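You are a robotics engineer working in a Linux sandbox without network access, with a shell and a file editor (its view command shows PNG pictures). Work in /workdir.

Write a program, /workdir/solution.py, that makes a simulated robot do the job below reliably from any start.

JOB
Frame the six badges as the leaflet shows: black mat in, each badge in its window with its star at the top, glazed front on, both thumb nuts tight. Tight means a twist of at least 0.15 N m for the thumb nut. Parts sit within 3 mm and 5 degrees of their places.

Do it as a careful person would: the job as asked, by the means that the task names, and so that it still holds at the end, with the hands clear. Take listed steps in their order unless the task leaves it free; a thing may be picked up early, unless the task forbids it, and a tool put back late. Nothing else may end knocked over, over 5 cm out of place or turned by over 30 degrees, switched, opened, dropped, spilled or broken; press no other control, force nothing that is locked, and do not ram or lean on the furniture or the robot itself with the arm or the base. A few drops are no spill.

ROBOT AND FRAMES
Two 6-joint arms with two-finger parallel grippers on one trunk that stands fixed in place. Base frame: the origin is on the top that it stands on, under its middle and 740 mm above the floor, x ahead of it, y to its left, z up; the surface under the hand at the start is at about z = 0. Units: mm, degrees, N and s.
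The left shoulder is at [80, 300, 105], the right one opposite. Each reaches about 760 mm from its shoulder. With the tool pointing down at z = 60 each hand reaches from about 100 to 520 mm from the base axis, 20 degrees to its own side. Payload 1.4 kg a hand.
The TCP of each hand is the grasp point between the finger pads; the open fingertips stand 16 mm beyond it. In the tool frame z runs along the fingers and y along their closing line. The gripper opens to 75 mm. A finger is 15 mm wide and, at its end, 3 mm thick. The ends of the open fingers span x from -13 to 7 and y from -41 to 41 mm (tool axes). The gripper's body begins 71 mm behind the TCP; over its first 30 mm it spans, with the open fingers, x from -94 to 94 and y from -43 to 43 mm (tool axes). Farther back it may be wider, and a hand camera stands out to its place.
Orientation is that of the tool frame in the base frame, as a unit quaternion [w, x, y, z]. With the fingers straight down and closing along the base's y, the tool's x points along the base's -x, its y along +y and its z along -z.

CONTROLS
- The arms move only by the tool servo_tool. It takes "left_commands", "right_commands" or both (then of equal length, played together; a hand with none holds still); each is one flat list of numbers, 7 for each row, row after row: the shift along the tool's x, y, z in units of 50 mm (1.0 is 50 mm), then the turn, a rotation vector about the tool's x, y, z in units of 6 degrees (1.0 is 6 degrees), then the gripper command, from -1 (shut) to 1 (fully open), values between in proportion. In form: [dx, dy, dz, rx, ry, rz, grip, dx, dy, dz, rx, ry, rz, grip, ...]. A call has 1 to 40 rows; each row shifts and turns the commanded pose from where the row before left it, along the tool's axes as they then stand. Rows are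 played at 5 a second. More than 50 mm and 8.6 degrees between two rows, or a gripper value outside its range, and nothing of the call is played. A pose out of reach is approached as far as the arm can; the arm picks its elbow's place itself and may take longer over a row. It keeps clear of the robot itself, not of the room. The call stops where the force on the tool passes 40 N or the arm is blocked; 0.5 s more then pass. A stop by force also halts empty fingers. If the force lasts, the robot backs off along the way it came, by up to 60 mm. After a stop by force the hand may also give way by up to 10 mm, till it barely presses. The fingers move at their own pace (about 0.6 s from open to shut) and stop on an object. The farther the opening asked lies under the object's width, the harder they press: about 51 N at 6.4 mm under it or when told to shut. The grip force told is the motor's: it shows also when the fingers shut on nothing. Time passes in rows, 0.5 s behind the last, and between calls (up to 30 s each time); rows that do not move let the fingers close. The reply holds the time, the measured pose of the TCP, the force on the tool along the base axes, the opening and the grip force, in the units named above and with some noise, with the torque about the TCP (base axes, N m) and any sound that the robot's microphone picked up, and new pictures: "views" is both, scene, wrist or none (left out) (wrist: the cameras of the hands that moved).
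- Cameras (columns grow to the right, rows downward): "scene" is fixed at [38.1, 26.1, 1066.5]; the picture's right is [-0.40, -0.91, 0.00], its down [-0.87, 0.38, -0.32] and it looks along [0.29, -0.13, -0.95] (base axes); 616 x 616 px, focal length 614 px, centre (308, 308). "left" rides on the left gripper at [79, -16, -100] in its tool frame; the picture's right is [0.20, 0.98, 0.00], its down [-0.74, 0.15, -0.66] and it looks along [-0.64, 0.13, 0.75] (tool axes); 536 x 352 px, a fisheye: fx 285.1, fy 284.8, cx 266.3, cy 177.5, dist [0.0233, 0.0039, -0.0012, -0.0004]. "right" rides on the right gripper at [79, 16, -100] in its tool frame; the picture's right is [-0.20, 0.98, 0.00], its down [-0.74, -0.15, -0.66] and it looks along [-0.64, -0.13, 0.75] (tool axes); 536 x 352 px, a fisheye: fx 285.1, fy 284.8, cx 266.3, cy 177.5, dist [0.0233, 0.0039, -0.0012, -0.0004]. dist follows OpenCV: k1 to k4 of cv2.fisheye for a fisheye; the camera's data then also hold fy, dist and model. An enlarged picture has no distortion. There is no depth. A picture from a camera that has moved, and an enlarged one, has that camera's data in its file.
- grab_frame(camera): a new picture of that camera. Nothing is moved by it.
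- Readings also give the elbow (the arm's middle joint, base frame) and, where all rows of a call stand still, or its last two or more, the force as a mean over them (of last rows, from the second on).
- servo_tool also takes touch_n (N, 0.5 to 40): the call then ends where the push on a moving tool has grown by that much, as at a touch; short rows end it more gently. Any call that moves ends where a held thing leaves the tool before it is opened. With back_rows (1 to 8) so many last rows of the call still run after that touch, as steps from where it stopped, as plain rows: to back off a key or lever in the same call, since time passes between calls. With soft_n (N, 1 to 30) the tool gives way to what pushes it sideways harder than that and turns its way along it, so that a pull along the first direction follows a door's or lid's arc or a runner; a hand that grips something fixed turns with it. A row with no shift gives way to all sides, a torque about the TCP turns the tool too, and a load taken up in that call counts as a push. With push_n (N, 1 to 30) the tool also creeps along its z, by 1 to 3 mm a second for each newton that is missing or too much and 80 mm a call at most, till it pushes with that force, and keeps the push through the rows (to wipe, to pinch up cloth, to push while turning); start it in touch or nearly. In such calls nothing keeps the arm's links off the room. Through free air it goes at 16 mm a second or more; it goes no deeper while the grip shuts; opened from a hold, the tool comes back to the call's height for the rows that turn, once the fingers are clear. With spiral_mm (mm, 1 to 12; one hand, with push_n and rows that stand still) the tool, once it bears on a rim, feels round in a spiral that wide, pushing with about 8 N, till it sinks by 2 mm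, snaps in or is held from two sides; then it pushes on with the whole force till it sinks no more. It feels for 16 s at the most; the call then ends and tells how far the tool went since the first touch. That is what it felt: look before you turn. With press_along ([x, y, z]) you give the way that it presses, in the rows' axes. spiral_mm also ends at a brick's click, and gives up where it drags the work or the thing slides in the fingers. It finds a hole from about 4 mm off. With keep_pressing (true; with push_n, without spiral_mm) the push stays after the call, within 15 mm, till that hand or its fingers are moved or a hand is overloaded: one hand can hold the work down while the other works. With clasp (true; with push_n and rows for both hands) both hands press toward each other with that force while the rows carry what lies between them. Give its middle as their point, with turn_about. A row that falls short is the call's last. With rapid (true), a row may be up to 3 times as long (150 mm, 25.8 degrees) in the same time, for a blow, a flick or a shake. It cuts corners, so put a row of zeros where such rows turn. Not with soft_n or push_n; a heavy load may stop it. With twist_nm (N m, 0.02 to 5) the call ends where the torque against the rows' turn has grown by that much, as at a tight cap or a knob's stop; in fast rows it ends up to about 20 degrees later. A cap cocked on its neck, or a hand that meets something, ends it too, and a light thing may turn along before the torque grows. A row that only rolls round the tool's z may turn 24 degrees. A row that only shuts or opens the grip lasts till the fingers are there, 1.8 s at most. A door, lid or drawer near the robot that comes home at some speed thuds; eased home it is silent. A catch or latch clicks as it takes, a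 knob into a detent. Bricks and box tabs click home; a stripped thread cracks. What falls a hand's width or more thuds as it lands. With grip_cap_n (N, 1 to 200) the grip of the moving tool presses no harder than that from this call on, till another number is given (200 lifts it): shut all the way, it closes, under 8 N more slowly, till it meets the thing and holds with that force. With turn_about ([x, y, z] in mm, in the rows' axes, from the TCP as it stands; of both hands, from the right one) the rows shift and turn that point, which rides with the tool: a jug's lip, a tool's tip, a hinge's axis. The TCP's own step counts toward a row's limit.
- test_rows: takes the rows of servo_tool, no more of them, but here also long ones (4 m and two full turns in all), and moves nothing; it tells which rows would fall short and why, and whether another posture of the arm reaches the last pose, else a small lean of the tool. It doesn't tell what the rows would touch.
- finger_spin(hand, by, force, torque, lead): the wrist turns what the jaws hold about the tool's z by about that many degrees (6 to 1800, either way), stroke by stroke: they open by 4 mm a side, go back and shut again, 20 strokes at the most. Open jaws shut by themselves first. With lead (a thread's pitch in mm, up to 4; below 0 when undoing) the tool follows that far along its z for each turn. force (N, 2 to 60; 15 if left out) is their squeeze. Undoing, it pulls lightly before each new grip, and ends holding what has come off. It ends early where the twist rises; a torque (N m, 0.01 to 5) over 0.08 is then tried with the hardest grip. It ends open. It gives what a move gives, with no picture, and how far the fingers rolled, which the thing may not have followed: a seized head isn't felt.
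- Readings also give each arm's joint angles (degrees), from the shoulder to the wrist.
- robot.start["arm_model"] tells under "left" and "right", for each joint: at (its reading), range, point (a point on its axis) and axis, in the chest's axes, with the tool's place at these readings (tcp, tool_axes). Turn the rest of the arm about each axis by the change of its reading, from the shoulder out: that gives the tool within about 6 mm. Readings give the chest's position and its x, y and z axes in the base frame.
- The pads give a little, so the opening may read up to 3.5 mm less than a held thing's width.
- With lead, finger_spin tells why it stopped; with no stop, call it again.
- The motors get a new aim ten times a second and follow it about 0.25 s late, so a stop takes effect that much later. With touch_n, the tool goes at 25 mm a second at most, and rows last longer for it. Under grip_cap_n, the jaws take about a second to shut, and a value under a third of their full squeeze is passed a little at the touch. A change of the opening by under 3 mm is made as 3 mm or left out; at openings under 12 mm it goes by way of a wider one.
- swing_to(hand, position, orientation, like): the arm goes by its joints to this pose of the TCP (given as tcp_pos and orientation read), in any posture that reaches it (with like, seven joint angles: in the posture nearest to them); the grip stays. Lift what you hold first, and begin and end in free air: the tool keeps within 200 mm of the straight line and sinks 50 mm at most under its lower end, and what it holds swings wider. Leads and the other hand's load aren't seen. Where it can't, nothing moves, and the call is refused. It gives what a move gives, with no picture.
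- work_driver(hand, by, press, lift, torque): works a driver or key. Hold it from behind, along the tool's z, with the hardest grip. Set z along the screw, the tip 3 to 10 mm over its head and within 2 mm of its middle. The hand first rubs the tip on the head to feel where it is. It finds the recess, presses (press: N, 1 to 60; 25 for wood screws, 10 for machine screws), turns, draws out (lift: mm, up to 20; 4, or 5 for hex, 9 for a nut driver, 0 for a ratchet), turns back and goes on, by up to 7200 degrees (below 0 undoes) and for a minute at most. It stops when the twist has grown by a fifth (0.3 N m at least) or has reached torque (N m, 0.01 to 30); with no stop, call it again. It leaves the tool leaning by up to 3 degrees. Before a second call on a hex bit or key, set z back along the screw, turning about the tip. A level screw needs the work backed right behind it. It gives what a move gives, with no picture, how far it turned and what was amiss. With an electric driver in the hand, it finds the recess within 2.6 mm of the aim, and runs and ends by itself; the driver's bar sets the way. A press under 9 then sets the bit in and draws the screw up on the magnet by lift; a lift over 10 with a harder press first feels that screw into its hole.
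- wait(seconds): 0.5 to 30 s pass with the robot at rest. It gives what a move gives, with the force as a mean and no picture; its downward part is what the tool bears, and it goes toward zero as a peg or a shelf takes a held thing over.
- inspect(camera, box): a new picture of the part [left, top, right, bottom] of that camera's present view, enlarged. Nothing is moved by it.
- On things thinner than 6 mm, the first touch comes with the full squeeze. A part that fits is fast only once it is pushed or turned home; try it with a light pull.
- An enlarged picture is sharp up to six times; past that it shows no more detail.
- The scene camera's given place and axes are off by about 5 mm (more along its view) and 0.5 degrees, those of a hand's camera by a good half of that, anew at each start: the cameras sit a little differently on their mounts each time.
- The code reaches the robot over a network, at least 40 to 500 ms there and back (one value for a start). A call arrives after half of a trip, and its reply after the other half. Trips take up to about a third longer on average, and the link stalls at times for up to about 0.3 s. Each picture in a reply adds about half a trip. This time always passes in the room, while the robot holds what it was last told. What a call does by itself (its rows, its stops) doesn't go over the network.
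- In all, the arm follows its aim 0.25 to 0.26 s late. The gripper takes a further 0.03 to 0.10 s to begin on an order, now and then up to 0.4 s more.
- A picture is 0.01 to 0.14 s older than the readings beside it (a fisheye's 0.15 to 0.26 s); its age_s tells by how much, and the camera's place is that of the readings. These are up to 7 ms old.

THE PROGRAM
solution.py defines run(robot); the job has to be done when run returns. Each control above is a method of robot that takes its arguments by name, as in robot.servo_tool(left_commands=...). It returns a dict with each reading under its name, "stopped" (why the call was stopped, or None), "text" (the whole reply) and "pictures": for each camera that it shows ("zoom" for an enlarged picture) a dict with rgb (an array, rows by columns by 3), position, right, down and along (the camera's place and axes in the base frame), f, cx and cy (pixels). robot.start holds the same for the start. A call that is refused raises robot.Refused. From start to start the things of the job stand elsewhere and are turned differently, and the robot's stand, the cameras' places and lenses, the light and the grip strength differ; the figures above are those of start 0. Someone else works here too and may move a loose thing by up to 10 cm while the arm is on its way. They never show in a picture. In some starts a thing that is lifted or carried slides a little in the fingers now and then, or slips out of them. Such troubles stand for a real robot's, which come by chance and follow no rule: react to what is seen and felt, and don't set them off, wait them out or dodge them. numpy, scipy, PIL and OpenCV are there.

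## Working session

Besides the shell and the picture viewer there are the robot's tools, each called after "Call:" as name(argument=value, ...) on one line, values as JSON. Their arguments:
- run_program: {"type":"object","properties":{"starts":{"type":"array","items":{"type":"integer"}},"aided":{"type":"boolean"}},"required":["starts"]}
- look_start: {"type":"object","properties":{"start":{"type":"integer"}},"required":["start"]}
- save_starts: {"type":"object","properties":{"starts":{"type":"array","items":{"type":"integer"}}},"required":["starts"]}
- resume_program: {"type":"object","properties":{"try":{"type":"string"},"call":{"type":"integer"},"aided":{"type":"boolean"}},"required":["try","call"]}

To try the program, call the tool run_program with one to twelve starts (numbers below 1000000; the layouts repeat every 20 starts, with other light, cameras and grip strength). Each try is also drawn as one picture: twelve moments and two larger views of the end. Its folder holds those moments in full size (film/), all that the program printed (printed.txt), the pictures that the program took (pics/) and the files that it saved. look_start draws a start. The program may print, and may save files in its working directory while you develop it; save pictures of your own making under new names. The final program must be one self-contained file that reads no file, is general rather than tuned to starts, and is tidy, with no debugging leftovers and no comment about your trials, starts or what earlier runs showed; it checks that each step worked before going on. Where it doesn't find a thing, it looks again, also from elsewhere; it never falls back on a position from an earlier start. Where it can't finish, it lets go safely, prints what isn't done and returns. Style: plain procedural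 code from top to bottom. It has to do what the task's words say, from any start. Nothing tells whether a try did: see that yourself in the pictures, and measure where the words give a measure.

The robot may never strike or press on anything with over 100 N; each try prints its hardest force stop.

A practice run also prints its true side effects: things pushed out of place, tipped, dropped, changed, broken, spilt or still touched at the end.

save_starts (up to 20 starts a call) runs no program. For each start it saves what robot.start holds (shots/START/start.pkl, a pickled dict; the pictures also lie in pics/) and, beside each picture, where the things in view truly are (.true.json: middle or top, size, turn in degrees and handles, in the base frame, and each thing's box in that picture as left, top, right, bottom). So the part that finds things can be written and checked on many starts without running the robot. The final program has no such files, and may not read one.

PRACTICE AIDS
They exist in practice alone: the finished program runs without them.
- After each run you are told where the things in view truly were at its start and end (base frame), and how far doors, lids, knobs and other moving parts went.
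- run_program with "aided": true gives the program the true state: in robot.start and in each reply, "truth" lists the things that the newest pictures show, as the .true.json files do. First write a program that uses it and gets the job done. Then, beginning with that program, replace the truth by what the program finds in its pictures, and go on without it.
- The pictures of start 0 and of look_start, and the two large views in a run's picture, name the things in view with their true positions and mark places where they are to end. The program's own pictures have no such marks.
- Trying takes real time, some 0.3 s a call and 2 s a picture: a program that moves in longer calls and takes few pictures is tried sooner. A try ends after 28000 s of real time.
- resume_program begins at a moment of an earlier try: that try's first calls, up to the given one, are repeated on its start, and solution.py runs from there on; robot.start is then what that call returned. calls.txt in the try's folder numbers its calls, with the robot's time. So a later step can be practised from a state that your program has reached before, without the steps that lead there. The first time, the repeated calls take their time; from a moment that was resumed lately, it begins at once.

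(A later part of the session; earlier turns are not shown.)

View /workdir/tmp/a.png

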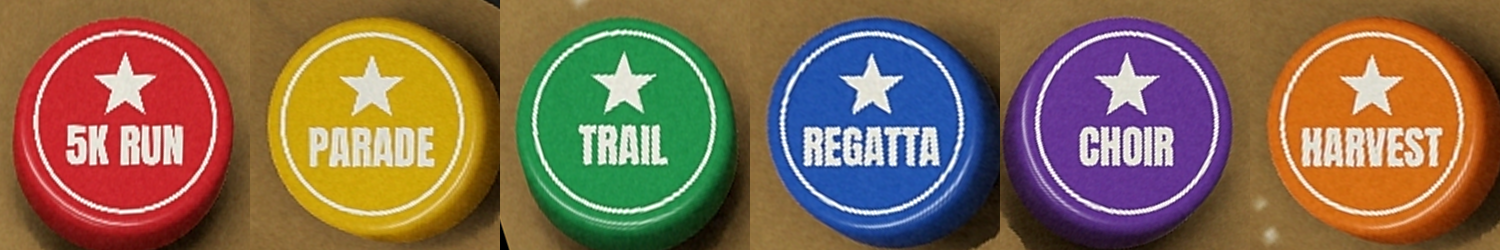

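```bash
cd /workdir; ls; ls dev runs; cat dev/lib0.py; cat dev/kin.py
```

```text
dev
pics
runs
shots
solution.py
start0
tmp
dev:
c1.py
c2.py
c3.py
e2.py
e3.py
e4.py
e5.py
e6.py
f1.py
g1.py
g2.py
geo.py
k1.py
k2.py
kin.py
lib0.py
mont.py

runs:
002_start9
003_start0
004_start0
005_start9
006_start0
006_start10
006_start6
007_start0
007_start10
007_start6
008_start0
008_start6
import numpy as np, pickle, time
from scipy.spatial.transform import Rotation as Rot
from PIL import Image
DOWN=np.diag([-1.,1,-1])
S={}
LOG=[]
def rd(r,h):
    q=r[h+'_orientation']
    return np.array(r[h+'_tcp_pos'],float), Rot.from_quat([q[1],q[2],q[3],q[0]]).as_matrix()
def rz(d): return Rot.from_euler('z',d,degrees=True).as_matrix()
def ori(yaw=0,tilt=0): return rz(yaw)@Rot.from_euler('y',-tilt,degrees=True).as_matrix()@DOWN
def init(robot):
    S['robot']=robot; S['r']=robot.start
    for h in('left','right'):
        S[h]=dict(zip('pR',rd(robot.start,h))); S[h]['g']=1.0
def show(tag,h,r=None):
    r=r or S['r']
    p,R=rd(r,h)
    print(f"{tag:14s} t={r['clock']:.1f} p={np.round(p,1)} dp={np.round(p-S[h]['p'],1)} dr={np.round(np.degrees(Rot.from_matrix(R@S[h]['R'].T).as_rotvec()),1)} F={r[h+'_ft_force']} j={r[h+'_joint angles']} gap={r[h+'_finger_gap']} {r['stopped'] or ''}")
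def rows_to(h,p,R,g,step=25,rstep=6,n=None):
    a=S[h]
    rv=Rot.from_matrix(a['R'].T@R).as_rotvec()
    n=n or max(1,int(np.ceil(max(np.linalg.norm(p-a['p'])/step,np.degrees(np.linalg.norm(rv))/rstep))))
    d=(p-a['p'])/n; dR=Rot.from_rotvec(rv/n).as_matrix()
    rows=[]
    for i in range(n):
        rows.append(list(a['R'].T@d/50)+list(np.degrees(rv/n)/6)+[g])
        a['p']=a['p']+d; a['R']=a['R']@dR
    a['g']=g
    return rows
def play(h,rows,**k):
    for i in range(0,len(rows),40):
        r=S['robot'].servo_tool(**{h+'_commands':[float(x) for w in rows[i:i+40] for x in w]},**k)
    S['r']=r
    return r
def move(h,p=None,R=None,g=None,step=25,pad=1,**k):
    a=S[h]
    p=a['p'] if p is None else np.array(p,float); R=a['R'] if R is None else R; g=a['g'] if g is None else g
    return play(h,rows_to(h,p,R,g,step)+[[0]*6+[g]]*pad,**k)
def snap(name,cam,box=None):
    if box is None:
        r=S['robot'].grab_frame(camera=cam); p=r['pictures'][cam]
    else:
        r=S['robot'].inspect(camera=cam,box=box); p=r['pictures']['zoom']
    Image.fromarray(p['rgb']).save(name+'.png')
    LOG.append(dict(name=name,cam=cam,box=box,pic={k:v for k,v in p.items() if k!='rgb'},read={k:v for k,v in S['r'].items() if k not in('pictures','text')}))
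    pickle.dump(LOG,open('log.pkl','wb'))
    return p
def zoom_at(name,X,half,cam='scene'):
    p=robot_pic(cam)
    c=(np.array(X,float)-p['position'])@np.array([p['right'],p['down'],p['along']]).T
    if 'dist' in p:
        r=np.hypot(c[0],c[1]); th=np.arctan2(r,c[2]); u=p['f']*th*(1+.0233*th*th)*c[:2]/r+[p['cx'],p['cy']]
    else: u=p['f']*c[:2]/c[2]+[p['cx'],p['cy']]
    return snap(name,cam,[int(u[0]-half),int(u[1]-half),int(u[0]+half),int(u[1]+half)])
def robot_pic(cam):
    p0=S['robot'].start['pictures'][cam]
    if cam=='scene': return p0
    t0,R0=rd(S['robot'].start,cam); t,R=rd(S['r'],cam); D=R@R0.T
    p=dict(p0); p['position']=t+D@(p0['position']-t0)
    for k in('right','down','along'): p[k]=D@p0[k]
    return p
KIN={}
def kin_init(start):
    for h in('left','right'):
        m=start['arm_model'][h]; J=[0,1,3,4,5,6]; c=np.array(start['chest position'])
        ax=np.array(m['axis'])[J]
        u,_,vt=np.linalg.svd(np.array(m['tool_axes']).T)
        KIN[h]=dict(at=np.array(m['at'])[J],rng=np.array(m['range'])[J],pt=np.array(m['point'])[J]+c,ax=ax/np.linalg.norm(ax,axis=1)[:,None],p=np.array(m['tcp'])+c,R=u@vt)
def fk(h,q,full=False):
    k=KIN[h]; R=np.eye(3); t=np.zeros(3); A=[];P=[]
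    Rs=Rot.from_rotvec(k['ax']*np.radians(q-k['at'])[:,None]).as_matrix()
    for i in range(6):
        A.append(R@k['ax'][i]); P.append(R@k['pt'][i]+t)
        t=t+R@(k['pt'][i]-Rs[i]@k['pt'][i]); R=R@Rs[i]
    p=R@k['p']+t; A=np.array(A)
    J=np.vstack([np.cross(A,p-np.array(P)).T*np.pi/180,A.T])
    if full: return p,R@k['R'],J,A,np.array(P)
    return p,R@k['R'],J
def ik(h,p,R,q):
    q=np.array(q,float)
    for _ in range(40):
        a,B,J=fk(h,q); e=np.r_[p-a,np.degrees(Rot.from_matrix(R@B.T).as_rotvec())]
        if np.abs(e).max()<1e-3: return q
        d=np.linalg.solve(J.T@J+1e-4*np.eye(6),J.T@e); q=q+d*min(1,20/np.abs(d).max())
    return None
def qread(r,h): return np.array(r[h+'_joint angles'])[[0,1,3,4,5,6]]
def reachable(h,p,R,q,margin=3):
    q=ik(h,p,R,q)
    return q if q is not None and np.all(q>KIN[h]['rng'][:,0]+margin) and np.all(q<KIN[h]['rng'][:,1]-margin) and q[2]>25 else None
def qcmd(h): return ik(h,S[h]['p'],S[h]['R'],qread(S['r'],h))
def qmeas(h,r=None):
    r=r or S['r']; return qread(r,h)
def jrows(h,qs,g=None):
    rows=[]
    for q in qs:
        p,R,_=fk(h,q); rows+=rows_to(h,p,R,S[h]['g'] if g is None else g,step=45,rstep=8)
    return rows
def jmove(h,q,pad=1,**k):
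    q0=qcmd(h); p,R,_=fk(h,q)
    n=int(max(1,np.abs(q-q0).max()/5,np.linalg.norm(p-S[h]['p'])/25))
    return play(h,jrows(h,[q0+(q-q0)*(i+1)/n for i in range(n)])+[[0]*6+[S[h]['g']]]*pad,**k)
def smove(h,p,R,**k):
    q=reachable(h,np.array(p,float),R,qcmd(h))
    assert q is not None,(h,p)
    return jmove(h,q,**k)
def fish(p,X):
    c=(np.array(X,float)-p['position'])@np.array([p['right'],p['down'],p['along']]).T
    r=np.hypot(c[:,0],c[:,1]); th=np.arctan2(r,c[:,2])
    return (p['f']*th*(1+.0233*th*th)/r)[:,None]*c[:,:2]+[p['cx'],p['cy']]
def zoom_pts(name,h,X,pad=10):
    u=fish(robot_pic(h),X); lo=np.clip(u.min(0)-pad,0,[520,336]); hi=np.clip(u.max(0)+pad,lo+12,[536,352])
    p=snap(name,h,[int(v) for v in(*lo,*hi)]); LOG[-1]['qc']=qcmd(h); pickle.dump(LOG,open('log.pkl','wb')); return p
```

```bash
cd /workdir; cat dev/geo.py; cat dev/c1.py; cat dev/c3.py; cat dev/f1.py; cat dev/mont.py
```

```text
import numpy as np, cv2, json, pickle
from PIL import Image
from scipy.spatial.transform import Rotation as Rot
from scipy.optimize import least_squares
def loadpic(png,js=None):
    c=json.load(open(js or png[:-4]+'.json')); c={k:(np.array(v) if isinstance(v,list) else v) for k,v in c.items()}
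    c['rgb']=np.array(Image.open(png).convert('RGB')); return c
def loadlog(run):
    out={}
    for e in pickle.load(open(run+'/log.pkl','rb')):
        p=dict(e['pic']); p['rgb']=np.array(Image.open(f"{run}/{e['name']}.png").convert('RGB')); p['read']=e['read']; p['cam']=e['cam']; out[e['name']]=p
    return out
def campose(p): return np.array([p['right'],p['down'],p['along']]).T, np.array(p['position'],float)
def proj(p,X,d=np.zeros(6)):
    R,t=campose(p); R=Rot.from_rotvec(np.radians(d[3:])).as_matrix()@R; t=t+d[:3]
    c=(X-t)@R
    if p.get('model')=='fisheye':
        r=np.hypot(c[:,0],c[:,1]); th=np.arctan2(r,c[:,2]); k=p['dist']; t2=th*th
        s=th*(1+t2*(k[0]+t2*(k[1]+t2*(k[2]+t2*k[3]))))/np.maximum(r,1e-9)
        return np.c_[p['f']*s*c[:,0]+p['cx'],p['fy']*s*c[:,1]+p['cy']]
    return np.c_[p['f']*c[:,0]/c[:,2]+p['cx'],p['f']*c[:,1]/c[:,2]+p['cy']]
def seg(a,b,n=20):
    a=np.array(a,float);b=np.array(b,float); s=(np.arange(n)+1.5)/(n+2)
    return np.c_[a+np.outer(s,b-a),np.tile((b-a)/np.linalg.norm(b-a),(n,1))]
def rect(c,hx,hy,z,n=20):
    P=[(c[0]+a*hx,c[1]+b*hy,z) for a,b in[(-1,-1),(1,-1),(1,1),(-1,1)]]
    return [seg(P[i],P[(i+1)%4],n) for i in range(4)]   # right, far, left, near
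def circ(c,r,z,n=24,a0=0,a1=360):
    a=np.radians(a0+(a1-a0)*(np.arange(n)+.5)/n)
    return np.c_[c[0]+r*np.cos(a),c[1]+r*np.sin(a),np.full(n,z),-np.sin(a),np.cos(a),np.zeros(n)]
def edges(p,M,d,rng):
    u=proj(p,M[:,:3],d); t=proj(p,M[:,:3]+.1*M[:,3:6],d)-u; t/=np.linalg.norm(t,axis=1)[:,None]; n=np.c_[-t[:,1],t[:,0]]
    s=np.arange(-rng-1,rng+1.01,.25)
    im=cv2.GaussianBlur(p['rgb'].astype(np.float32),(0,0),.7)
    pr=0
    for o in(-2,0,2):
        q=u[:,None]+s[None,:,None]*n[:,None]+o*t[:,None]
        pr=pr+cv2.remap(im,q[...,0].astype(np.float32),q[...,1].astype(np.float32),cv2.INTER_CUBIC)/3
    g=np.linalg.norm(pr[:,4:]-pr[:,:-4],axis=2); s=s[2:-2]
    i=np.argmax(g*(1-.5*(s/(rng+1))**2),1); i=np.clip(i,3,len(s)-4); k=np.arange(len(u))
    for _ in range(3): i=np.clip(i+np.sign(g[k,i+1]-g[k,i-1]).astype(int)*(np.maximum(g[k,i+1],g[k,i-1])>g[k,i]),3,len(s)-4)
    a,b,c=g[k,i-2],g[k,i],g[k,i+2]
    off=s[i]+.5*np.clip(.5*(a-c)/np.minimum(a-2*b+c,-1e-6),-1,1)
    H,W=im.shape[:2]
    ok=(b>6)&(u[:,0]>rng+3)&(u[:,0]<W-rng-3)&(u[:,1]>rng+3)&(u[:,1]<H-rng-3)&(abs(off)<rng-.3)
    return u+off[:,None]*n,n,ok
def overlay(p,M,d=np.zeros(6),scale=2,col=(0,255,0)):
    im=cv2.resize(p['rgb'],None,fx=scale,fy=scale,interpolation=cv2.INTER_CUBIC)
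    for u in (proj(p,M[:,:3],d)+.5)*scale-.5:
        if np.all(np.abs(u)<1e4): cv2.circle(im,(int(round(u[0])),int(round(u[1]))),1,col,-1)
    return im
def ray_plane(p,uv,z,d=np.zeros(6)):
    R,t=campose(p); R=Rot.from_rotvec(np.radians(d[3:])).as_matrix()@R; t=t+d[:3]
    v=np.array([(uv[0]-p['cx'])/p['f'],(uv[1]-p['cy'])/p['f'],1])@R.T
    return t+v*(z-t[2])/v[2]
import sys; sys.path.insert(0,'dev')
from geo import *
def pink(p):
    im=cv2.GaussianBlur(p['rgb'].astype(np.float32),(0,0),.7)+4
    return np.clip((im[...,2]-im[...,1])/im.sum(2)*8+.25,-.6,.6), im.max(2)
def frame_edges(cam,c,g):
    "silhouette + crease edges; tangent so that pink/top lies on the left"
    ch=g['ch']; z=g['z']; out=[]
    for nx,ny in((1,0),(-1,0),(0,1),(0,-1)):
        n=np.array([nx,ny,0.]); t=np.array([-ny,nx,0.])
        for inner in(0,1):
            half=np.array([65,95]) if inner else np.array([85,115])
            d=half[0] if nx else half[1]; l=(half[1] if nx else half[0])-4
            f=-n if inner else n; tt=-t if inner else t
            o=np.array([c[0],c[1],0])+n*d
            def line(off,zz,kind): 
                m=seg(o-f*off+[0,0,zz]-tt*l,o-f*off+[0,0,zz]+tt*l,30); out.append(np.c_[m,np.full(30,kind)])
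            v=cam-(o+[0,0,z])
            if v@f>0:
                line(0,z-ch,1)
                line(0,g['floor'] if inner else g['bot'],2 if inner else 3)
            elif v@(f+[0,0,1])>0: line(0,z-ch,0)
            else: line(ch,z,0)
    return np.vstack(out)
def search(p,img,M,d,rng,dark):
    u=proj(p,M[:,:3],d); t=proj(p,M[:,:3]+.1*M[:,3:6],d)-u; t/=np.linalg.norm(t,axis=1)[:,None]; n=np.c_[-t[:,1],t[:,0]]
    st=max(.25,rng/24); s=np.arange(-rng-3*st,rng+3.01*st,st)
    q=(u[:,None]+s[None,:,None]*n[:,None]).astype(np.float32)
    pr=cv2.remap(img,q[...,0],q[...,1],cv2.INTER_LINEAR); dk=cv2.remap(dark,q[...,0],q[...,1],cv2.INTER_LINEAR)
    g=pr[:,:-4]-pr[:,4:]; s=s[2:-2]; k=np.arange(len(u))
    i=np.clip(np.argmax(g,1),1,len(s)-2); a,b,c=g[k,i-1],g[k,i],g[k,i+1]
    off=s[i]+st*np.clip(.5*(a-c)/np.minimum(a-2*b+c,-1e-6),-1,1)
    e=u+off[:,None]*n
    ok=(b>.12)&(e>3).all(1)&(e<532).all(1)&(abs(off)<rng)&(dk[k,np.clip(i+2+int(3/st),0,dk.shape[1]-1)]>50)
    R,tt=campose(p); ok&=((M[:,:3]-tt)@R[:,2])>20
    return e,n,ok
G=dict(ch=1.,z=27.5,floor=15.5,bot=15)
def fitbox(p,c,g=G,d=None):
    pk,br=pink(p); R,t=campose(p)
    if d is None:
        best=[]
        X=np.vstack([r[:,:3] for r in rect(c,75,105,27)]); Y=np.vstack([r[:,:3] for r in rect(c,55,85,27)+rect(c,95,125,27)]); sm=cv2.GaussianBlur(pk,(0,0),3)
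        def val(Z,d):
            u=proj(p,Z,d).round().astype(int); ok=(u>=0).all(1)&(u<536).all(1)&((Z-t)@R[:,2]>20); return (sm[u[ok,1],u[ok,0]]).sum()/ (ok.sum()+10)
        for a in range(-30,31,5):
            for b in range(-30,31,5):
                for w in(-6,-3,0,3,6):
                    dd=np.array([a,b,0,0,0,w],float); best.append((val(X,dd)-val(Y,dd),tuple(dd)))
        d=np.array(max(best)[1]); rngs=(40,30,20,12,8,5,3,2)
    else: rngs=(3,2)
    for rng in rngs:
        M=frame_edges(t+d[:3],c,g); M=M[(M[:,6]==0)|(M[:,6]==2)|((M[:,6]==3)&(rng>5))]
        if rng<6: e,n,ok=edges(p,M,d,rng); ok&=search(p,pk,M,d,rng,br)[2]
        else: e,n,ok=search(p,pk,M,d,rng,br)
        f=lambda d:np.r_[((proj(p,M[ok,:3],d)-e[ok])*n[ok]).sum(1),d[:3]*.01*rng,d[3:]*.03*rng]
        o=least_squares(f,d,loss='cauchy',f_scale=rng/6); d=o.x
    r=o.fun[:-6]
    return d,r,M[ok],e[ok],n[ok]
if __name__=='__main__':
    out={}
    for s in(0,6,10):
        L=loadlog(f'runs/006_start{s}'); log={e['name']:e for e in pickle.load(open(f'runs/006_start{s}/log.pkl','rb'))}
        for k,p in L.items():
            d,r,M,e,n=fitbox(p,(342,10)); out[s,k]=dict(d=d,r=r,M=M,e=e,n=n,pic={a:b for a,b in p.items() if a!='rgb'},qc=log[k].get('qc'))
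            if s==0: print(s,k,np.round(d,1),len(r),np.round(np.median(abs(r)),2))
    pickle.dump(out,open('tmp/cal.pkl','wb'))
import sys; sys.path.insert(0,'dev')
from c1 import *
exec(open('dev/lib0.py').read()); exec(open('dev/kin.py').read())
out=pickle.load(open('tmp/cal.pkl','rb'))
np.set_printoptions(linewidth=200,suppress=True,precision=2)
def grav(h,q):
    p,R,J,A,P=fk(h,q,True)
    ms=[(1.0,(P[1]+P[2])/2,1),(1.0,(P[2]+P[3])/2,2),(.4,P[4],3),(.4,P[5],4),(.7,p-R[:,2]*110,5)]
    return np.array([sum(m*9.81*np.cross(c-P[j],[0,0,-1])@A[j]/1000 for m,c,l in ms if l>=j) for j in range(6)])
for s in(0,6,10):
  st=pickle.load(open(f'shots/{s}/start.pkl','rb')); kin_init(st)
  for h in('right','left'):
    D=[]
    for (ss,k),o in out.items():
        if ss!=s or not k.startswith(h) or np.median(abs(o['r']))>.35: continue
        r=o['pic']['read']; q=qread(r,h); p,R,_=fk(h,q); Rc,tc=campose(o['pic']); p0,R0=rd(r,h)
        D.append((k,q,R0.T@(tc-p0),R0.T@Rc,tc+o['d'][:3],Rot.from_rotvec(np.radians(o['d'][3:])).as_matrix()@Rc,grav(h,q),o['qc']))
    mt=np.mean([d[2] for d in D],0); mR=Rot.from_matrix([d[3] for d in D]).mean().as_matrix()
    def res(x,use,det=False):
        E=[]
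        for k,q,_,_,tt,Rt,g,qc in D:
            p,R,_=fk(h,q+x[:6]+use*np.r_[0,x[12:16],0]*g)
            E.append(np.r_[p+R@(mt+x[6:9])-tt,np.degrees(Rot.from_matrix(R@Rot.from_rotvec(np.radians(x[9:12])).as_matrix()@mR@Rt.T).as_rotvec())*3])
        if det: return np.array(E)
        return np.r_[np.ravel(E),x[:6]/3,x[6:9]/3,x[9:12]/.3,x[12:]/1]
    for use in(0,1):
        o=least_squares(res,np.zeros(16),args=(use,),loss='soft_l1'); E=res(o.x,use,True)
        print(s,h,len(D),'off',o.x[:6],'cam',o.x[6:12],'comp',o.x[12:],'rms',E.std(0)/[1,1,1,3,3,3])
    if s==6:
        for d in D[:12]: print('   q',d[1],'q-qc',d[1]-d[7])
import sys; sys.path.insert(0,'dev')
from geo import *
exec(open('dev/lib0.py').read())
np.set_printoptions(linewidth=200,suppress=True,precision=2)
def tips(p,h):
    r=p['read']; t,R=rd(r,h); gap=r[h+'_finger_gap']; out=[]
    br=p['rgb'].astype(np.float32)[...,:2].mean(2); Rc,tc=campose(p)
    for s in(-1,1):
        a=np.array([6.7,s*(gap/2+1.3),15.]); cam=R.T@(tc-t); ray=(a-cam)/np.linalg.norm(a-cam)
        up=np.cross([0,1,0],ray); up/=np.linalg.norm(up)
        g=np.arange(-12,12.01,.1); U,V=np.meshgrid(g,g)
        X=a+U[...,None]*np.array([0,1,0])+V[...,None]*up
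        uv=proj(p,X.reshape(-1,3)@R.T+t).reshape(len(g),len(g),2).astype(np.float32)
        im=cv2.remap(br,uv[...,0],uv[...,1],cv2.INTER_LINEAR,borderMode=cv2.BORDER_REPLICATE)
        thr=(np.percentile(im,3)+np.percentile(im,60))/2; m=(im<thr)
        top=np.where(m.sum(1)>=5)[0].max(); band=m[top-14:top-4]
        out.append(np.r_[(a+np.array([0,1,0])*(U[:10][band].mean())+up*g[top])])
    A=np.vstack([np.eye(3)-np.outer(v,v)/(v@v) for v in np.array(out)-cam]); 
    b=np.concatenate([A[3*i:3*i+3]@np.array([6.7,s*(gap/2+1.3),15.]) for i,s in enumerate((-1,1))])
    c=np.linalg.lstsq(A,b,rcond=None)[0]
    return c-cam,cam
if __name__=='__main__':
  for s in(0,6):
    L=loadlog(f'runs/008_start{s}')
    for h in('right','left'):
        for g in(1,.2,-.4): print(s,h,g,*tips(L[f'{h}_g{g}'],h))
import sys,glob,os
from PIL import Image
def last(): return sorted(glob.glob('/workdir/runs/*'),key=lambda p:int(os.path.basename(p).split('_')[0]))[-1]
if __name__=='__main__':
    cols=int(sys.argv[1]); fs=[]
    for a in sys.argv[2:]:
        fs+= [a] if os.path.exists(a) else sorted(glob.glob(last()+'/'+a+'.png')) or sorted(glob.glob(a))
    ims=[Image.open(f) for f in fs]
    w=max(i.width for i in ims); h=max(i.height for i in ims)
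    rows=(len(ims)+cols-1)//cols
    m=Image.new('RGB',(w*cols,h*rows))
    for k,i in enumerate(ims): m.paste(i,((k%cols)*w,(k//cols)*h))
    if m.width>1700: m=m.resize((1700,int(m.height*1700/m.width)),Image.LANCZOS)
    m.save('/workdir/tmp/a.png'); print(len(ims),[i.size for i in ims][:8])
```

View /workdir/start0/pics/000_scene.png

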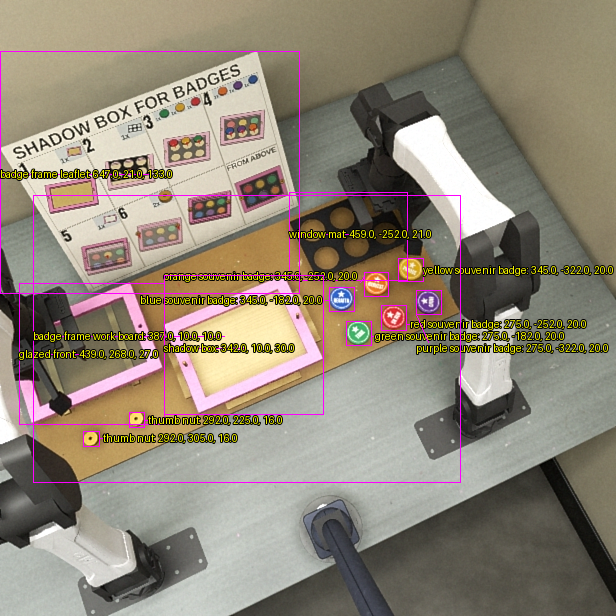

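```bash
cd /workdir; ls runs/004_start0 runs/005_start9 runs/003_start0 runs/002_start9; cat dev/e4.py; cat dev/e5.py; cat dev/e6.py
```

```text
runs/002_start9:
calls.txt
film
film.png
pics
printed.txt
solution.py
z_above.png
z_badges.png
z_box.png
z_front.png
z_leaf.png
z_leaf2.png
z_leafA.png
z_leafB.png
z_leafC.png
z_mat.png
z_nuts.png
z_s34.png
z_stud.png

runs/003_start0:
calls.txt
film
film.png
pics
printed.txt
solution.py

runs/004_start0:
calls.txt
film
film.png
l_fr150.png
l_fr80.png
l_fr80z.png
l_nut70.png
l_nut70z.png
l_stud.png
l_studz.png
log.pkl
pics
printed.txt
r_bad75.png
r_bad75z.png
r_box150.png
r_box150z.png
r_box80.png
r_mat130.png
r_mat75.png
r_mat75c.png
r_mat75cz.png
r_mat75z.png
sc.png
sc_box.png
sc_front.png
sc_mat.png
solution.py

runs/005_start9:
bad.png
bad_side.png
box.png
boxA.png
boxB.png
calls.txt
film
film.png
fing_open.png
fing_shut-52.png
fing_shut.png
fing_shut38.png
frA.png
frB.png
front.png
hand-52.png
l1.png
log.pkl
mat.png
mat_side.png
nut_side.png
nut_top.png
nuts.png
pics
printed.txt
r1.png
r2.png
solution.py
def run(robot):
    init(robot); kin_init(robot.start); t0=time.time()
    b=np.array([342,10,0.]); rng=np.random.default_rng(1)
    C=[b+[i*70,j*100,27] for i in(-1,1) for j in(-1,1)]
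    for h,sg in(('right',-1),('left',1)):
        n=0
        while n<12:
            p=b+[rng.uniform(-70,60),rng.uniform(-70,70),rng.uniform(85,130)]; yaw=rng.uniform(-100,100); R=ori(yaw,rng.uniform(-5,15))
            if np.dot(p[:2]-b[:2],rz(yaw)[:2,0])<-10 or reachable(h,p,R,qcmd(h)) is None: continue
            smove(h,p,R); zoom_pts(f'{h}{n}',h,C,0); n+=1
        smove(h,b+[0,sg*20,95],ori(-sg*20,5)); q=qcmd(h)
        if h=='right':
          for j in range(6):
            for s in(1,-1):
                d=np.zeros(6); d[j]=s*3
                play(h,jrows(h,[q+d/2,q+d,q+d,q+d,q+d/2,q,q])); zoom_pts(f'{h}_j{j}_{s}',h,C,0)
        smove(h,[300,sg*330,120],ori(0,0))
    print('real',time.time()-t0)
def run(robot):
    init(robot); kin_init(robot.start); t0=time.time()
    np.set_printoptions(linewidth=200,suppress=True,precision=2)
    rng=np.random.default_rng(1); h='right'
    smove(h,[300,-60,110],ori(45,5)); smove(h,[300,-60,80],ori(45,5)); q0=qcmd(h); p0,R0,J=fk(h,q0)
    down=np.linalg.solve(J,[0,0,-1,0,0,0]); print('down/mm',down); sg=np.where(abs(down)>.03,np.sign(down),1)
    db=np.array([.5,1.8,1.3,1.3,1.3,1.3])
    def trial(name,fn,n=8):
        E=[];Q=[]
        for k in range(n):
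            q=q0+np.linalg.solve(J,np.r_[rng.uniform(-2,2,3),rng.uniform(-.4,.4,3)])
            r=play(h,jrows(h,fn(q))); p,R=rd(r,h); pc,Rc,_=fk(h,q)
            E.append(np.r_[p-pc,np.degrees(Rot.from_matrix(R@Rc.T).as_rotvec())]); Q.append(np.linalg.solve(J,E[-1]))
        r2=robot.wait(seconds=2)
        print(f'{name:10s} mean',np.mean(E,0),'sd',np.std(E,0),'| q mean',np.mean(Q,0),'sd',np.std(Q,0),'creep',np.array(r2[h+'_tcp_pos'])-p)
    back=-sg*(2*db+1)
    for n in(2,5,12):
        trial(f'ramp{n}',lambda q:[q+back/2,q+back,q+back]+[q+back*(1-(i+1)/n) for i in range(n)]+[q])
    trial('ease',lambda q:[q+back/2,q+back,q+back]+[q+back*f for f in(.4,.25,.15,.08,.03,0,0)])
    trial('relax',lambda q:[q+back/2,q+back,q+back]+[q+back*f+sg*db for f in(.6,.4,.25,.1,0,0)]+[q,q])
    for n,rep,a0,a1 in((16,1,1.6,.5),(30,1,1.6,.5),(16,2,1.4,.5),(12,1,2.,.4)):
        trial(f'dith{n}x{rep}',lambda q:[q+sg*db*a*(-1)**i for i,a in enumerate(np.linspace(a0,a1,n)) for _ in range(rep)]+[q,q])
    print('real',time.time()-t0)
import os
def run(robot):
    init(robot); kin_init(robot.start); t0=time.time()
    print(os.getcwd(), os.path.exists('/workdir/NOTES.md'), os.cpu_count())
    smove('left',[330,200,130],ori(-45,20)); smove('left',[330,95,130],ori(-90,40))
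    smove('right',[330,-10,100],ori(0,0))
    move('right',g=-1,pad=3)
    zoom_pts('side_shut','left',np.array([[330,-10,70],[330,-10,130],[300,-10,100],[360,-10,100]]),0)
    zoom_pts('own_shut','right',np.array([[330,-10,70],[330,-10,130],[330,-30,100],[330,10,100]]),0)
    smove('right',[330,-10,100],ori(90,0)); move('right',g=-.6,pad=3)
    zoom_pts('front_shut','left',np.array([[330,-10,70],[330,-10,130],[300,-10,100],[360,-10,100]]),0)
    smove('left',[330,200,130],ori(-45,20));smove('left',[330,330,130],ori(0,0))
    for h,sg in(('right',-1),('left',1)):
        smove(h,[290,10,75],ori(-sg*30,0))
        for g in(1,.2,-.4):
            move(h,g=g,pad=3); snap(f'{h}_g{g}',h,[170,100,370,190]); print(h,g,S['r'][h+'_finger_gap'])
        smove(h,[300,sg*330,120],ori(0,0))
    print('real',time.time()-t0)
```

```bash
cd /workdir; python3 - <<'E'
import pickle,json
st=pickle.load(open('shots/0/start.pkl','rb'))
for k,v in st.items():
    if k=='pictures':
        for c,p in v.items(): print(c,{a:(b if a!='rgb' else b.shape) for a,b in p.items()})
    else: print(k,v)
E
ls shots/0 shots/0/pics; cat shots/0/pics/*scene*.true.json
```

```text
stopped None
text clock: 0.0
left_tcp_pos: [398.0, 293.1, 115.4]
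left_orientation: [-0.001, -0.004, 1.0, -0.009]
left_ft_force: [0.2, -1.3, 0.8]
left_torque: [0.0, -0.04, 0.01]
left_finger_gap: 74.9
left_gripper_force: 0.0
left_joint angles: [0.5, 24.7, 0.0, 76.6, 78.7, 89.0, 1.0]
left_elbow: [189.9, 299.1, 345.0]
right_tcp_pos: [399.1, -292.8, 122.0]
right_orientation: [-0.005, -0.001, 1.0, 0.01]
right_ft_force: [-0.1, 0.0, 0.7]
right_torque: [0.02, 0.02, 0.03]
right_finger_gap: 74.9
right_gripper_force: 0.1
right_joint angles: [0.6, 25.7, 0.0, 73.8, 81.2, 88.9, 0.5]
right_elbow: [194.1, -298.0, 343.1]
chest position: [0.1, 0.0, 105.0]
chest axes: [[1.0, 0.0, 0.0], [0.0, 1.0, 0.0], [0.0, 0.0, 1.0]]
clock 0.0
left_tcp_pos [398.0, 293.1, 115.4]
left_orientation [-0.001, -0.004, 1.0, -0.009]
left_ft_force [0.2, -1.3, 0.8]
left_torque [0.0, -0.04, 0.01]
left_finger_gap 74.9
left_gripper_force 0.0
left_joint angles [0.5, 24.7, 0.0, 76.6, 78.7, 89.0, 1.0]
left_elbow [189.9, 299.1, 345.0]
right_tcp_pos [399.1, -292.8, 122.0]
right_orientation [-0.005, -0.001, 1.0, 0.01]
right_ft_force [-0.1, 0.0, 0.7]
right_torque [0.02, 0.02, 0.03]
right_finger_gap 74.9
right_gripper_force 0.1
right_joint angles [0.6, 25.7, 0.0, 73.8, 81.2, 88.9, 0.5]
right_elbow [194.1, -298.0, 343.1]
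chest position [0.1, 0.0, 105.0]
chest axes [[1.0, 0.0, 0.0], [0.0, 1.0, 0.0], [0.0, 0.0, 1.0]]
scene {'position': array([  38.1,   26.1, 1066.5]), 'right': array([-0.4037, -0.9149,  0.    ]), 'down': array([-0.8666,  0.3824, -0.3205]), 'along': array([ 0.2932, -0.1294, -0.9473]), 'f': 614.5, 'cx': 308.0, 'cy': 308.0, 'age_s': 0.105, 'rgb': (616, 616, 3)}
right {'position': array([ 320.6, -277.2,  224. ]), 'right': array([0.202 , 0.9792, 0.0174]), 'down': array([ 0.7462, -0.1654,  0.6449]), 'along': array([ 0.6344, -0.1173, -0.7641]), 'f': 285.1, 'cx': 266.3, 'cy': 177.5, 'fy': 284.8, 'dist': array([ 0.0233,  0.0039, -0.0012, -0.0004]), 'model': 'fisheye', 'age_s': 0.2, 'rgb': (352, 536, 3)}
left {'position': array([320.7, 277.6, 215.7]), 'right': array([-0.2092,  0.9777, -0.0152]), 'down': array([0.7385, 0.1682, 0.653 ]), 'along': array([ 0.6409,  0.1254, -0.7573]), 'f': 285.1, 'cx': 266.3, 'cy': 177.5, 'fy': 284.8, 'dist': array([ 0.0233,  0.0039, -0.0012, -0.0004]), 'model': 'fisheye', 'age_s': 0.183, 'rgb': (352, 536, 3)}
arm_model {'left': {'at': [0.54, 24.72, 0.0, 76.62, 78.73, 88.97, 0.95], 'range': [[-148.0, 173.0], [-88.0, 118.0], [0.0, 0.0], [2.0, 175.0], [-88.0, 88.0], [2.0, 178.0], [-118.0, 118.0]], 'point': [[60.0, 300.0, -40.9], [80.0, 299.8, 0.0], [80.0, 299.8, 0.0], [190.4, 298.8, 239.8], [442.4, 296.4, 250.5], [481.8, 296.0, 176.4], [442.3, 295.8, 141.2]], 'axis': [[0.0, 0.0, -1.0], [0.0094, 1.0, 0.0], [0.0, 0.0, 0.0], [0.0094, 1.0, 0.0], [0.0094, 1.0, 0.0], [1.0, -0.0094, -0.0012], [0.0014, 0.0179, 0.9998]], 'slides': [False, False, False, False, False, False, False], 'tcp': [398.1, 293.1, 10.3], 'tool_axes': [[-1.0, -0.0073, 0.0015], [-0.0073, 0.9998, -0.0179], [-0.0014, -0.0179, -0.9998]]}, 'right': {'at': [0.65, 25.67, 0.0, 73.82, 81.15, 88.94, 0.54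], 'range': [[-148.0, 173.0], [-88.0, 118.0], [0.0, 0.0], [2.0, 175.0], [-88.0, 88.0], [2.0, 178.0], [-118.0, 118.0]], 'point': [[60.0, -300.0, -40.9], [80.0, -299.7, 0.0], [80.0, -299.7, 0.0], [194.3, -298.5, 238.0], [445.9, -295.6, 256.8], [484.5, -295.2, 182.3], [444.6, -295.0, 147.5]], 'axis': [[0.0, 0.0, 1.0], [-0.0113, 0.9999, 0.0], [0.0, 0.0, 0.0], [-0.0113, 0.9999, 0.0], [-0.0113, 0.9999, 0.0], [-0.9999, -0.0113, 0.0112], [-0.0114, 0.0184, -0.9998]], 'slides': [False, False, False, False, False, False, False], 'tcp': [399.2, -292.7, 17.0], 'tool_axes': [[-0.9999, -0.0019, 0.0113], [-0.0017, 0.9998, 0.0184], [-0.0114, 0.0184, -0.9998]]}}
shots/0:
pics
start.pkl

shots/0/pics:
000_left.json
000_left.png
000_left.true.json
000_right.json
000_right.png
000_right.true.json
000_scene.json
000_scene.png
000_scene.true.json
{"time_s": 0.0, "things": [{"name": "window mat", "centre": [459.0, -252.0, 21.0], "size": [188.0, 128.0, 3.0], "yaw": -90.0, "tilt": 0, "foot_top_z": [19.0, 22.0], "box": [289, 192, 407, 280]}, {"name": "glazed front", "centre": [439.0, 268.0, 27.0], "size": [230.0, 170.0, 15.0], "yaw": -90.0, "tilt": 0, "foot_top_z": [19.0, 34.0], "box": [19, 283, 164, 424]}, {"name": "red souvenir badge", "centre": [275.0, -252.0, 20.0], "size": [44.0, 44.0, 8.0], "yaw": -55.0, "tilt": 0, "foot_top_z": [16.0, 24.0], "box": [381, 305, 406, 330]}, {"name": "yellow souvenir badge", "centre": [345.0, -322.0, 20.0], "size": [44.0, 44.0, 8.0], "yaw": -140.0, "tilt": 0, "foot_top_z": [16.0, 24.0], "box": [398, 258, 423, 281]}, {"name": "green souvenir badge", "centre": [275.0, -182.0, 20.0], "size": [44.0, 44.0, 8.0], "yaw": -70.0, "tilt": 0, "foot_top_z": [16.0, 24.0], "box": [346, 321, 371, 345]}, {"name": "blue souvenir badge", "centre": [345.0, -182.0, 20.0], "size":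 [44.0, 44.0, 8.0], "yaw": -115.0, "tilt": 0, "foot_top_z": [16.0, 24.0], "box": [329, 287, 354, 311]}, {"name": "purple souvenir badge", "centre": [275.0, -322.0, 20.0], "size": [44.0, 44.0, 8.0], "yaw": -30.0, "tilt": 0, "foot_top_z": [16.0, 24.0], "box": [416, 290, 441, 314]}, {"name": "orange souvenir badge", "centre": [345.0, -252.0, 20.0], "size": [44.0, 44.0, 8.0], "yaw": -130.0, "tilt": 0, "foot_top_z": [16.0, 24.0], "box": [364, 272, 388, 296]}, {"name": "thumb nut", "centre": [292.0, 225.0, 16.0], "size": [24.0, 23.0, 14.0], "yaw": -90.0, "tilt": 0, "foot_top_z": [9.0, 23.0], "box": [129, 412, 144, 427]}, {"name": "thumb nut", "centre": [292.0, 305.0, 16.0], "size": [24.0, 23.0, 14.0], "yaw": -90.0, "tilt": 0, "foot_top_z": [9.0, 23.0], "box": [83, 431, 99, 446]}, {"name": "badge frame work board", "centre": [387.0, 10.0, 10.0], "size": [760.0, 300.0, 19.0], "yaw": -90.0, "tilt": 0, "foot_top_z": [0.0, 19.0], "box": [33, 195, 460, 482]}, {"name": "shadow box", "centre": [342.0, 10.0, 30.0], "size": [230.0, 170.0, 41.0], "yaw": -90.0, "tilt": 0, "foot_top_z": [9.0, 50.0], "box": [164, 275, 323, 414]}, {"name": "badge frame leaflet", "centre": [647.0, 21.0, 133.0], "size": [420.0, 193.0, 265.0], "yaw": -89.0, "tilt": 0, "foot_top_z": [0.0, 265.0], "box": [0, 51, 299, 293]}]}
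```

```bash
cd /workdir; python3 dev/mont.py 3 runs/004_start0/{r_box150,r_box150z,r_mat75z,r_mat75cz,r_bad75,r_bad75z,l_fr80z,l_nut70z,l_studz}.png; cp tmp/a.png tmp/b.png; python3 dev/mont.py 3 runs/005_start9/{bad,bad_side,box,front,mat,mat_side,nut_side,nut_top,nuts}.png
```

```text
9 [(536, 352), (536, 536), (536, 536), (536, 536), (536, 352), (536, 536), (536, 536), (536, 536)]
9 [(616, 616), (536, 536), (616, 616), (616, 616), (616, 616), (536, 536), (536, 536), (536, 536)]
```

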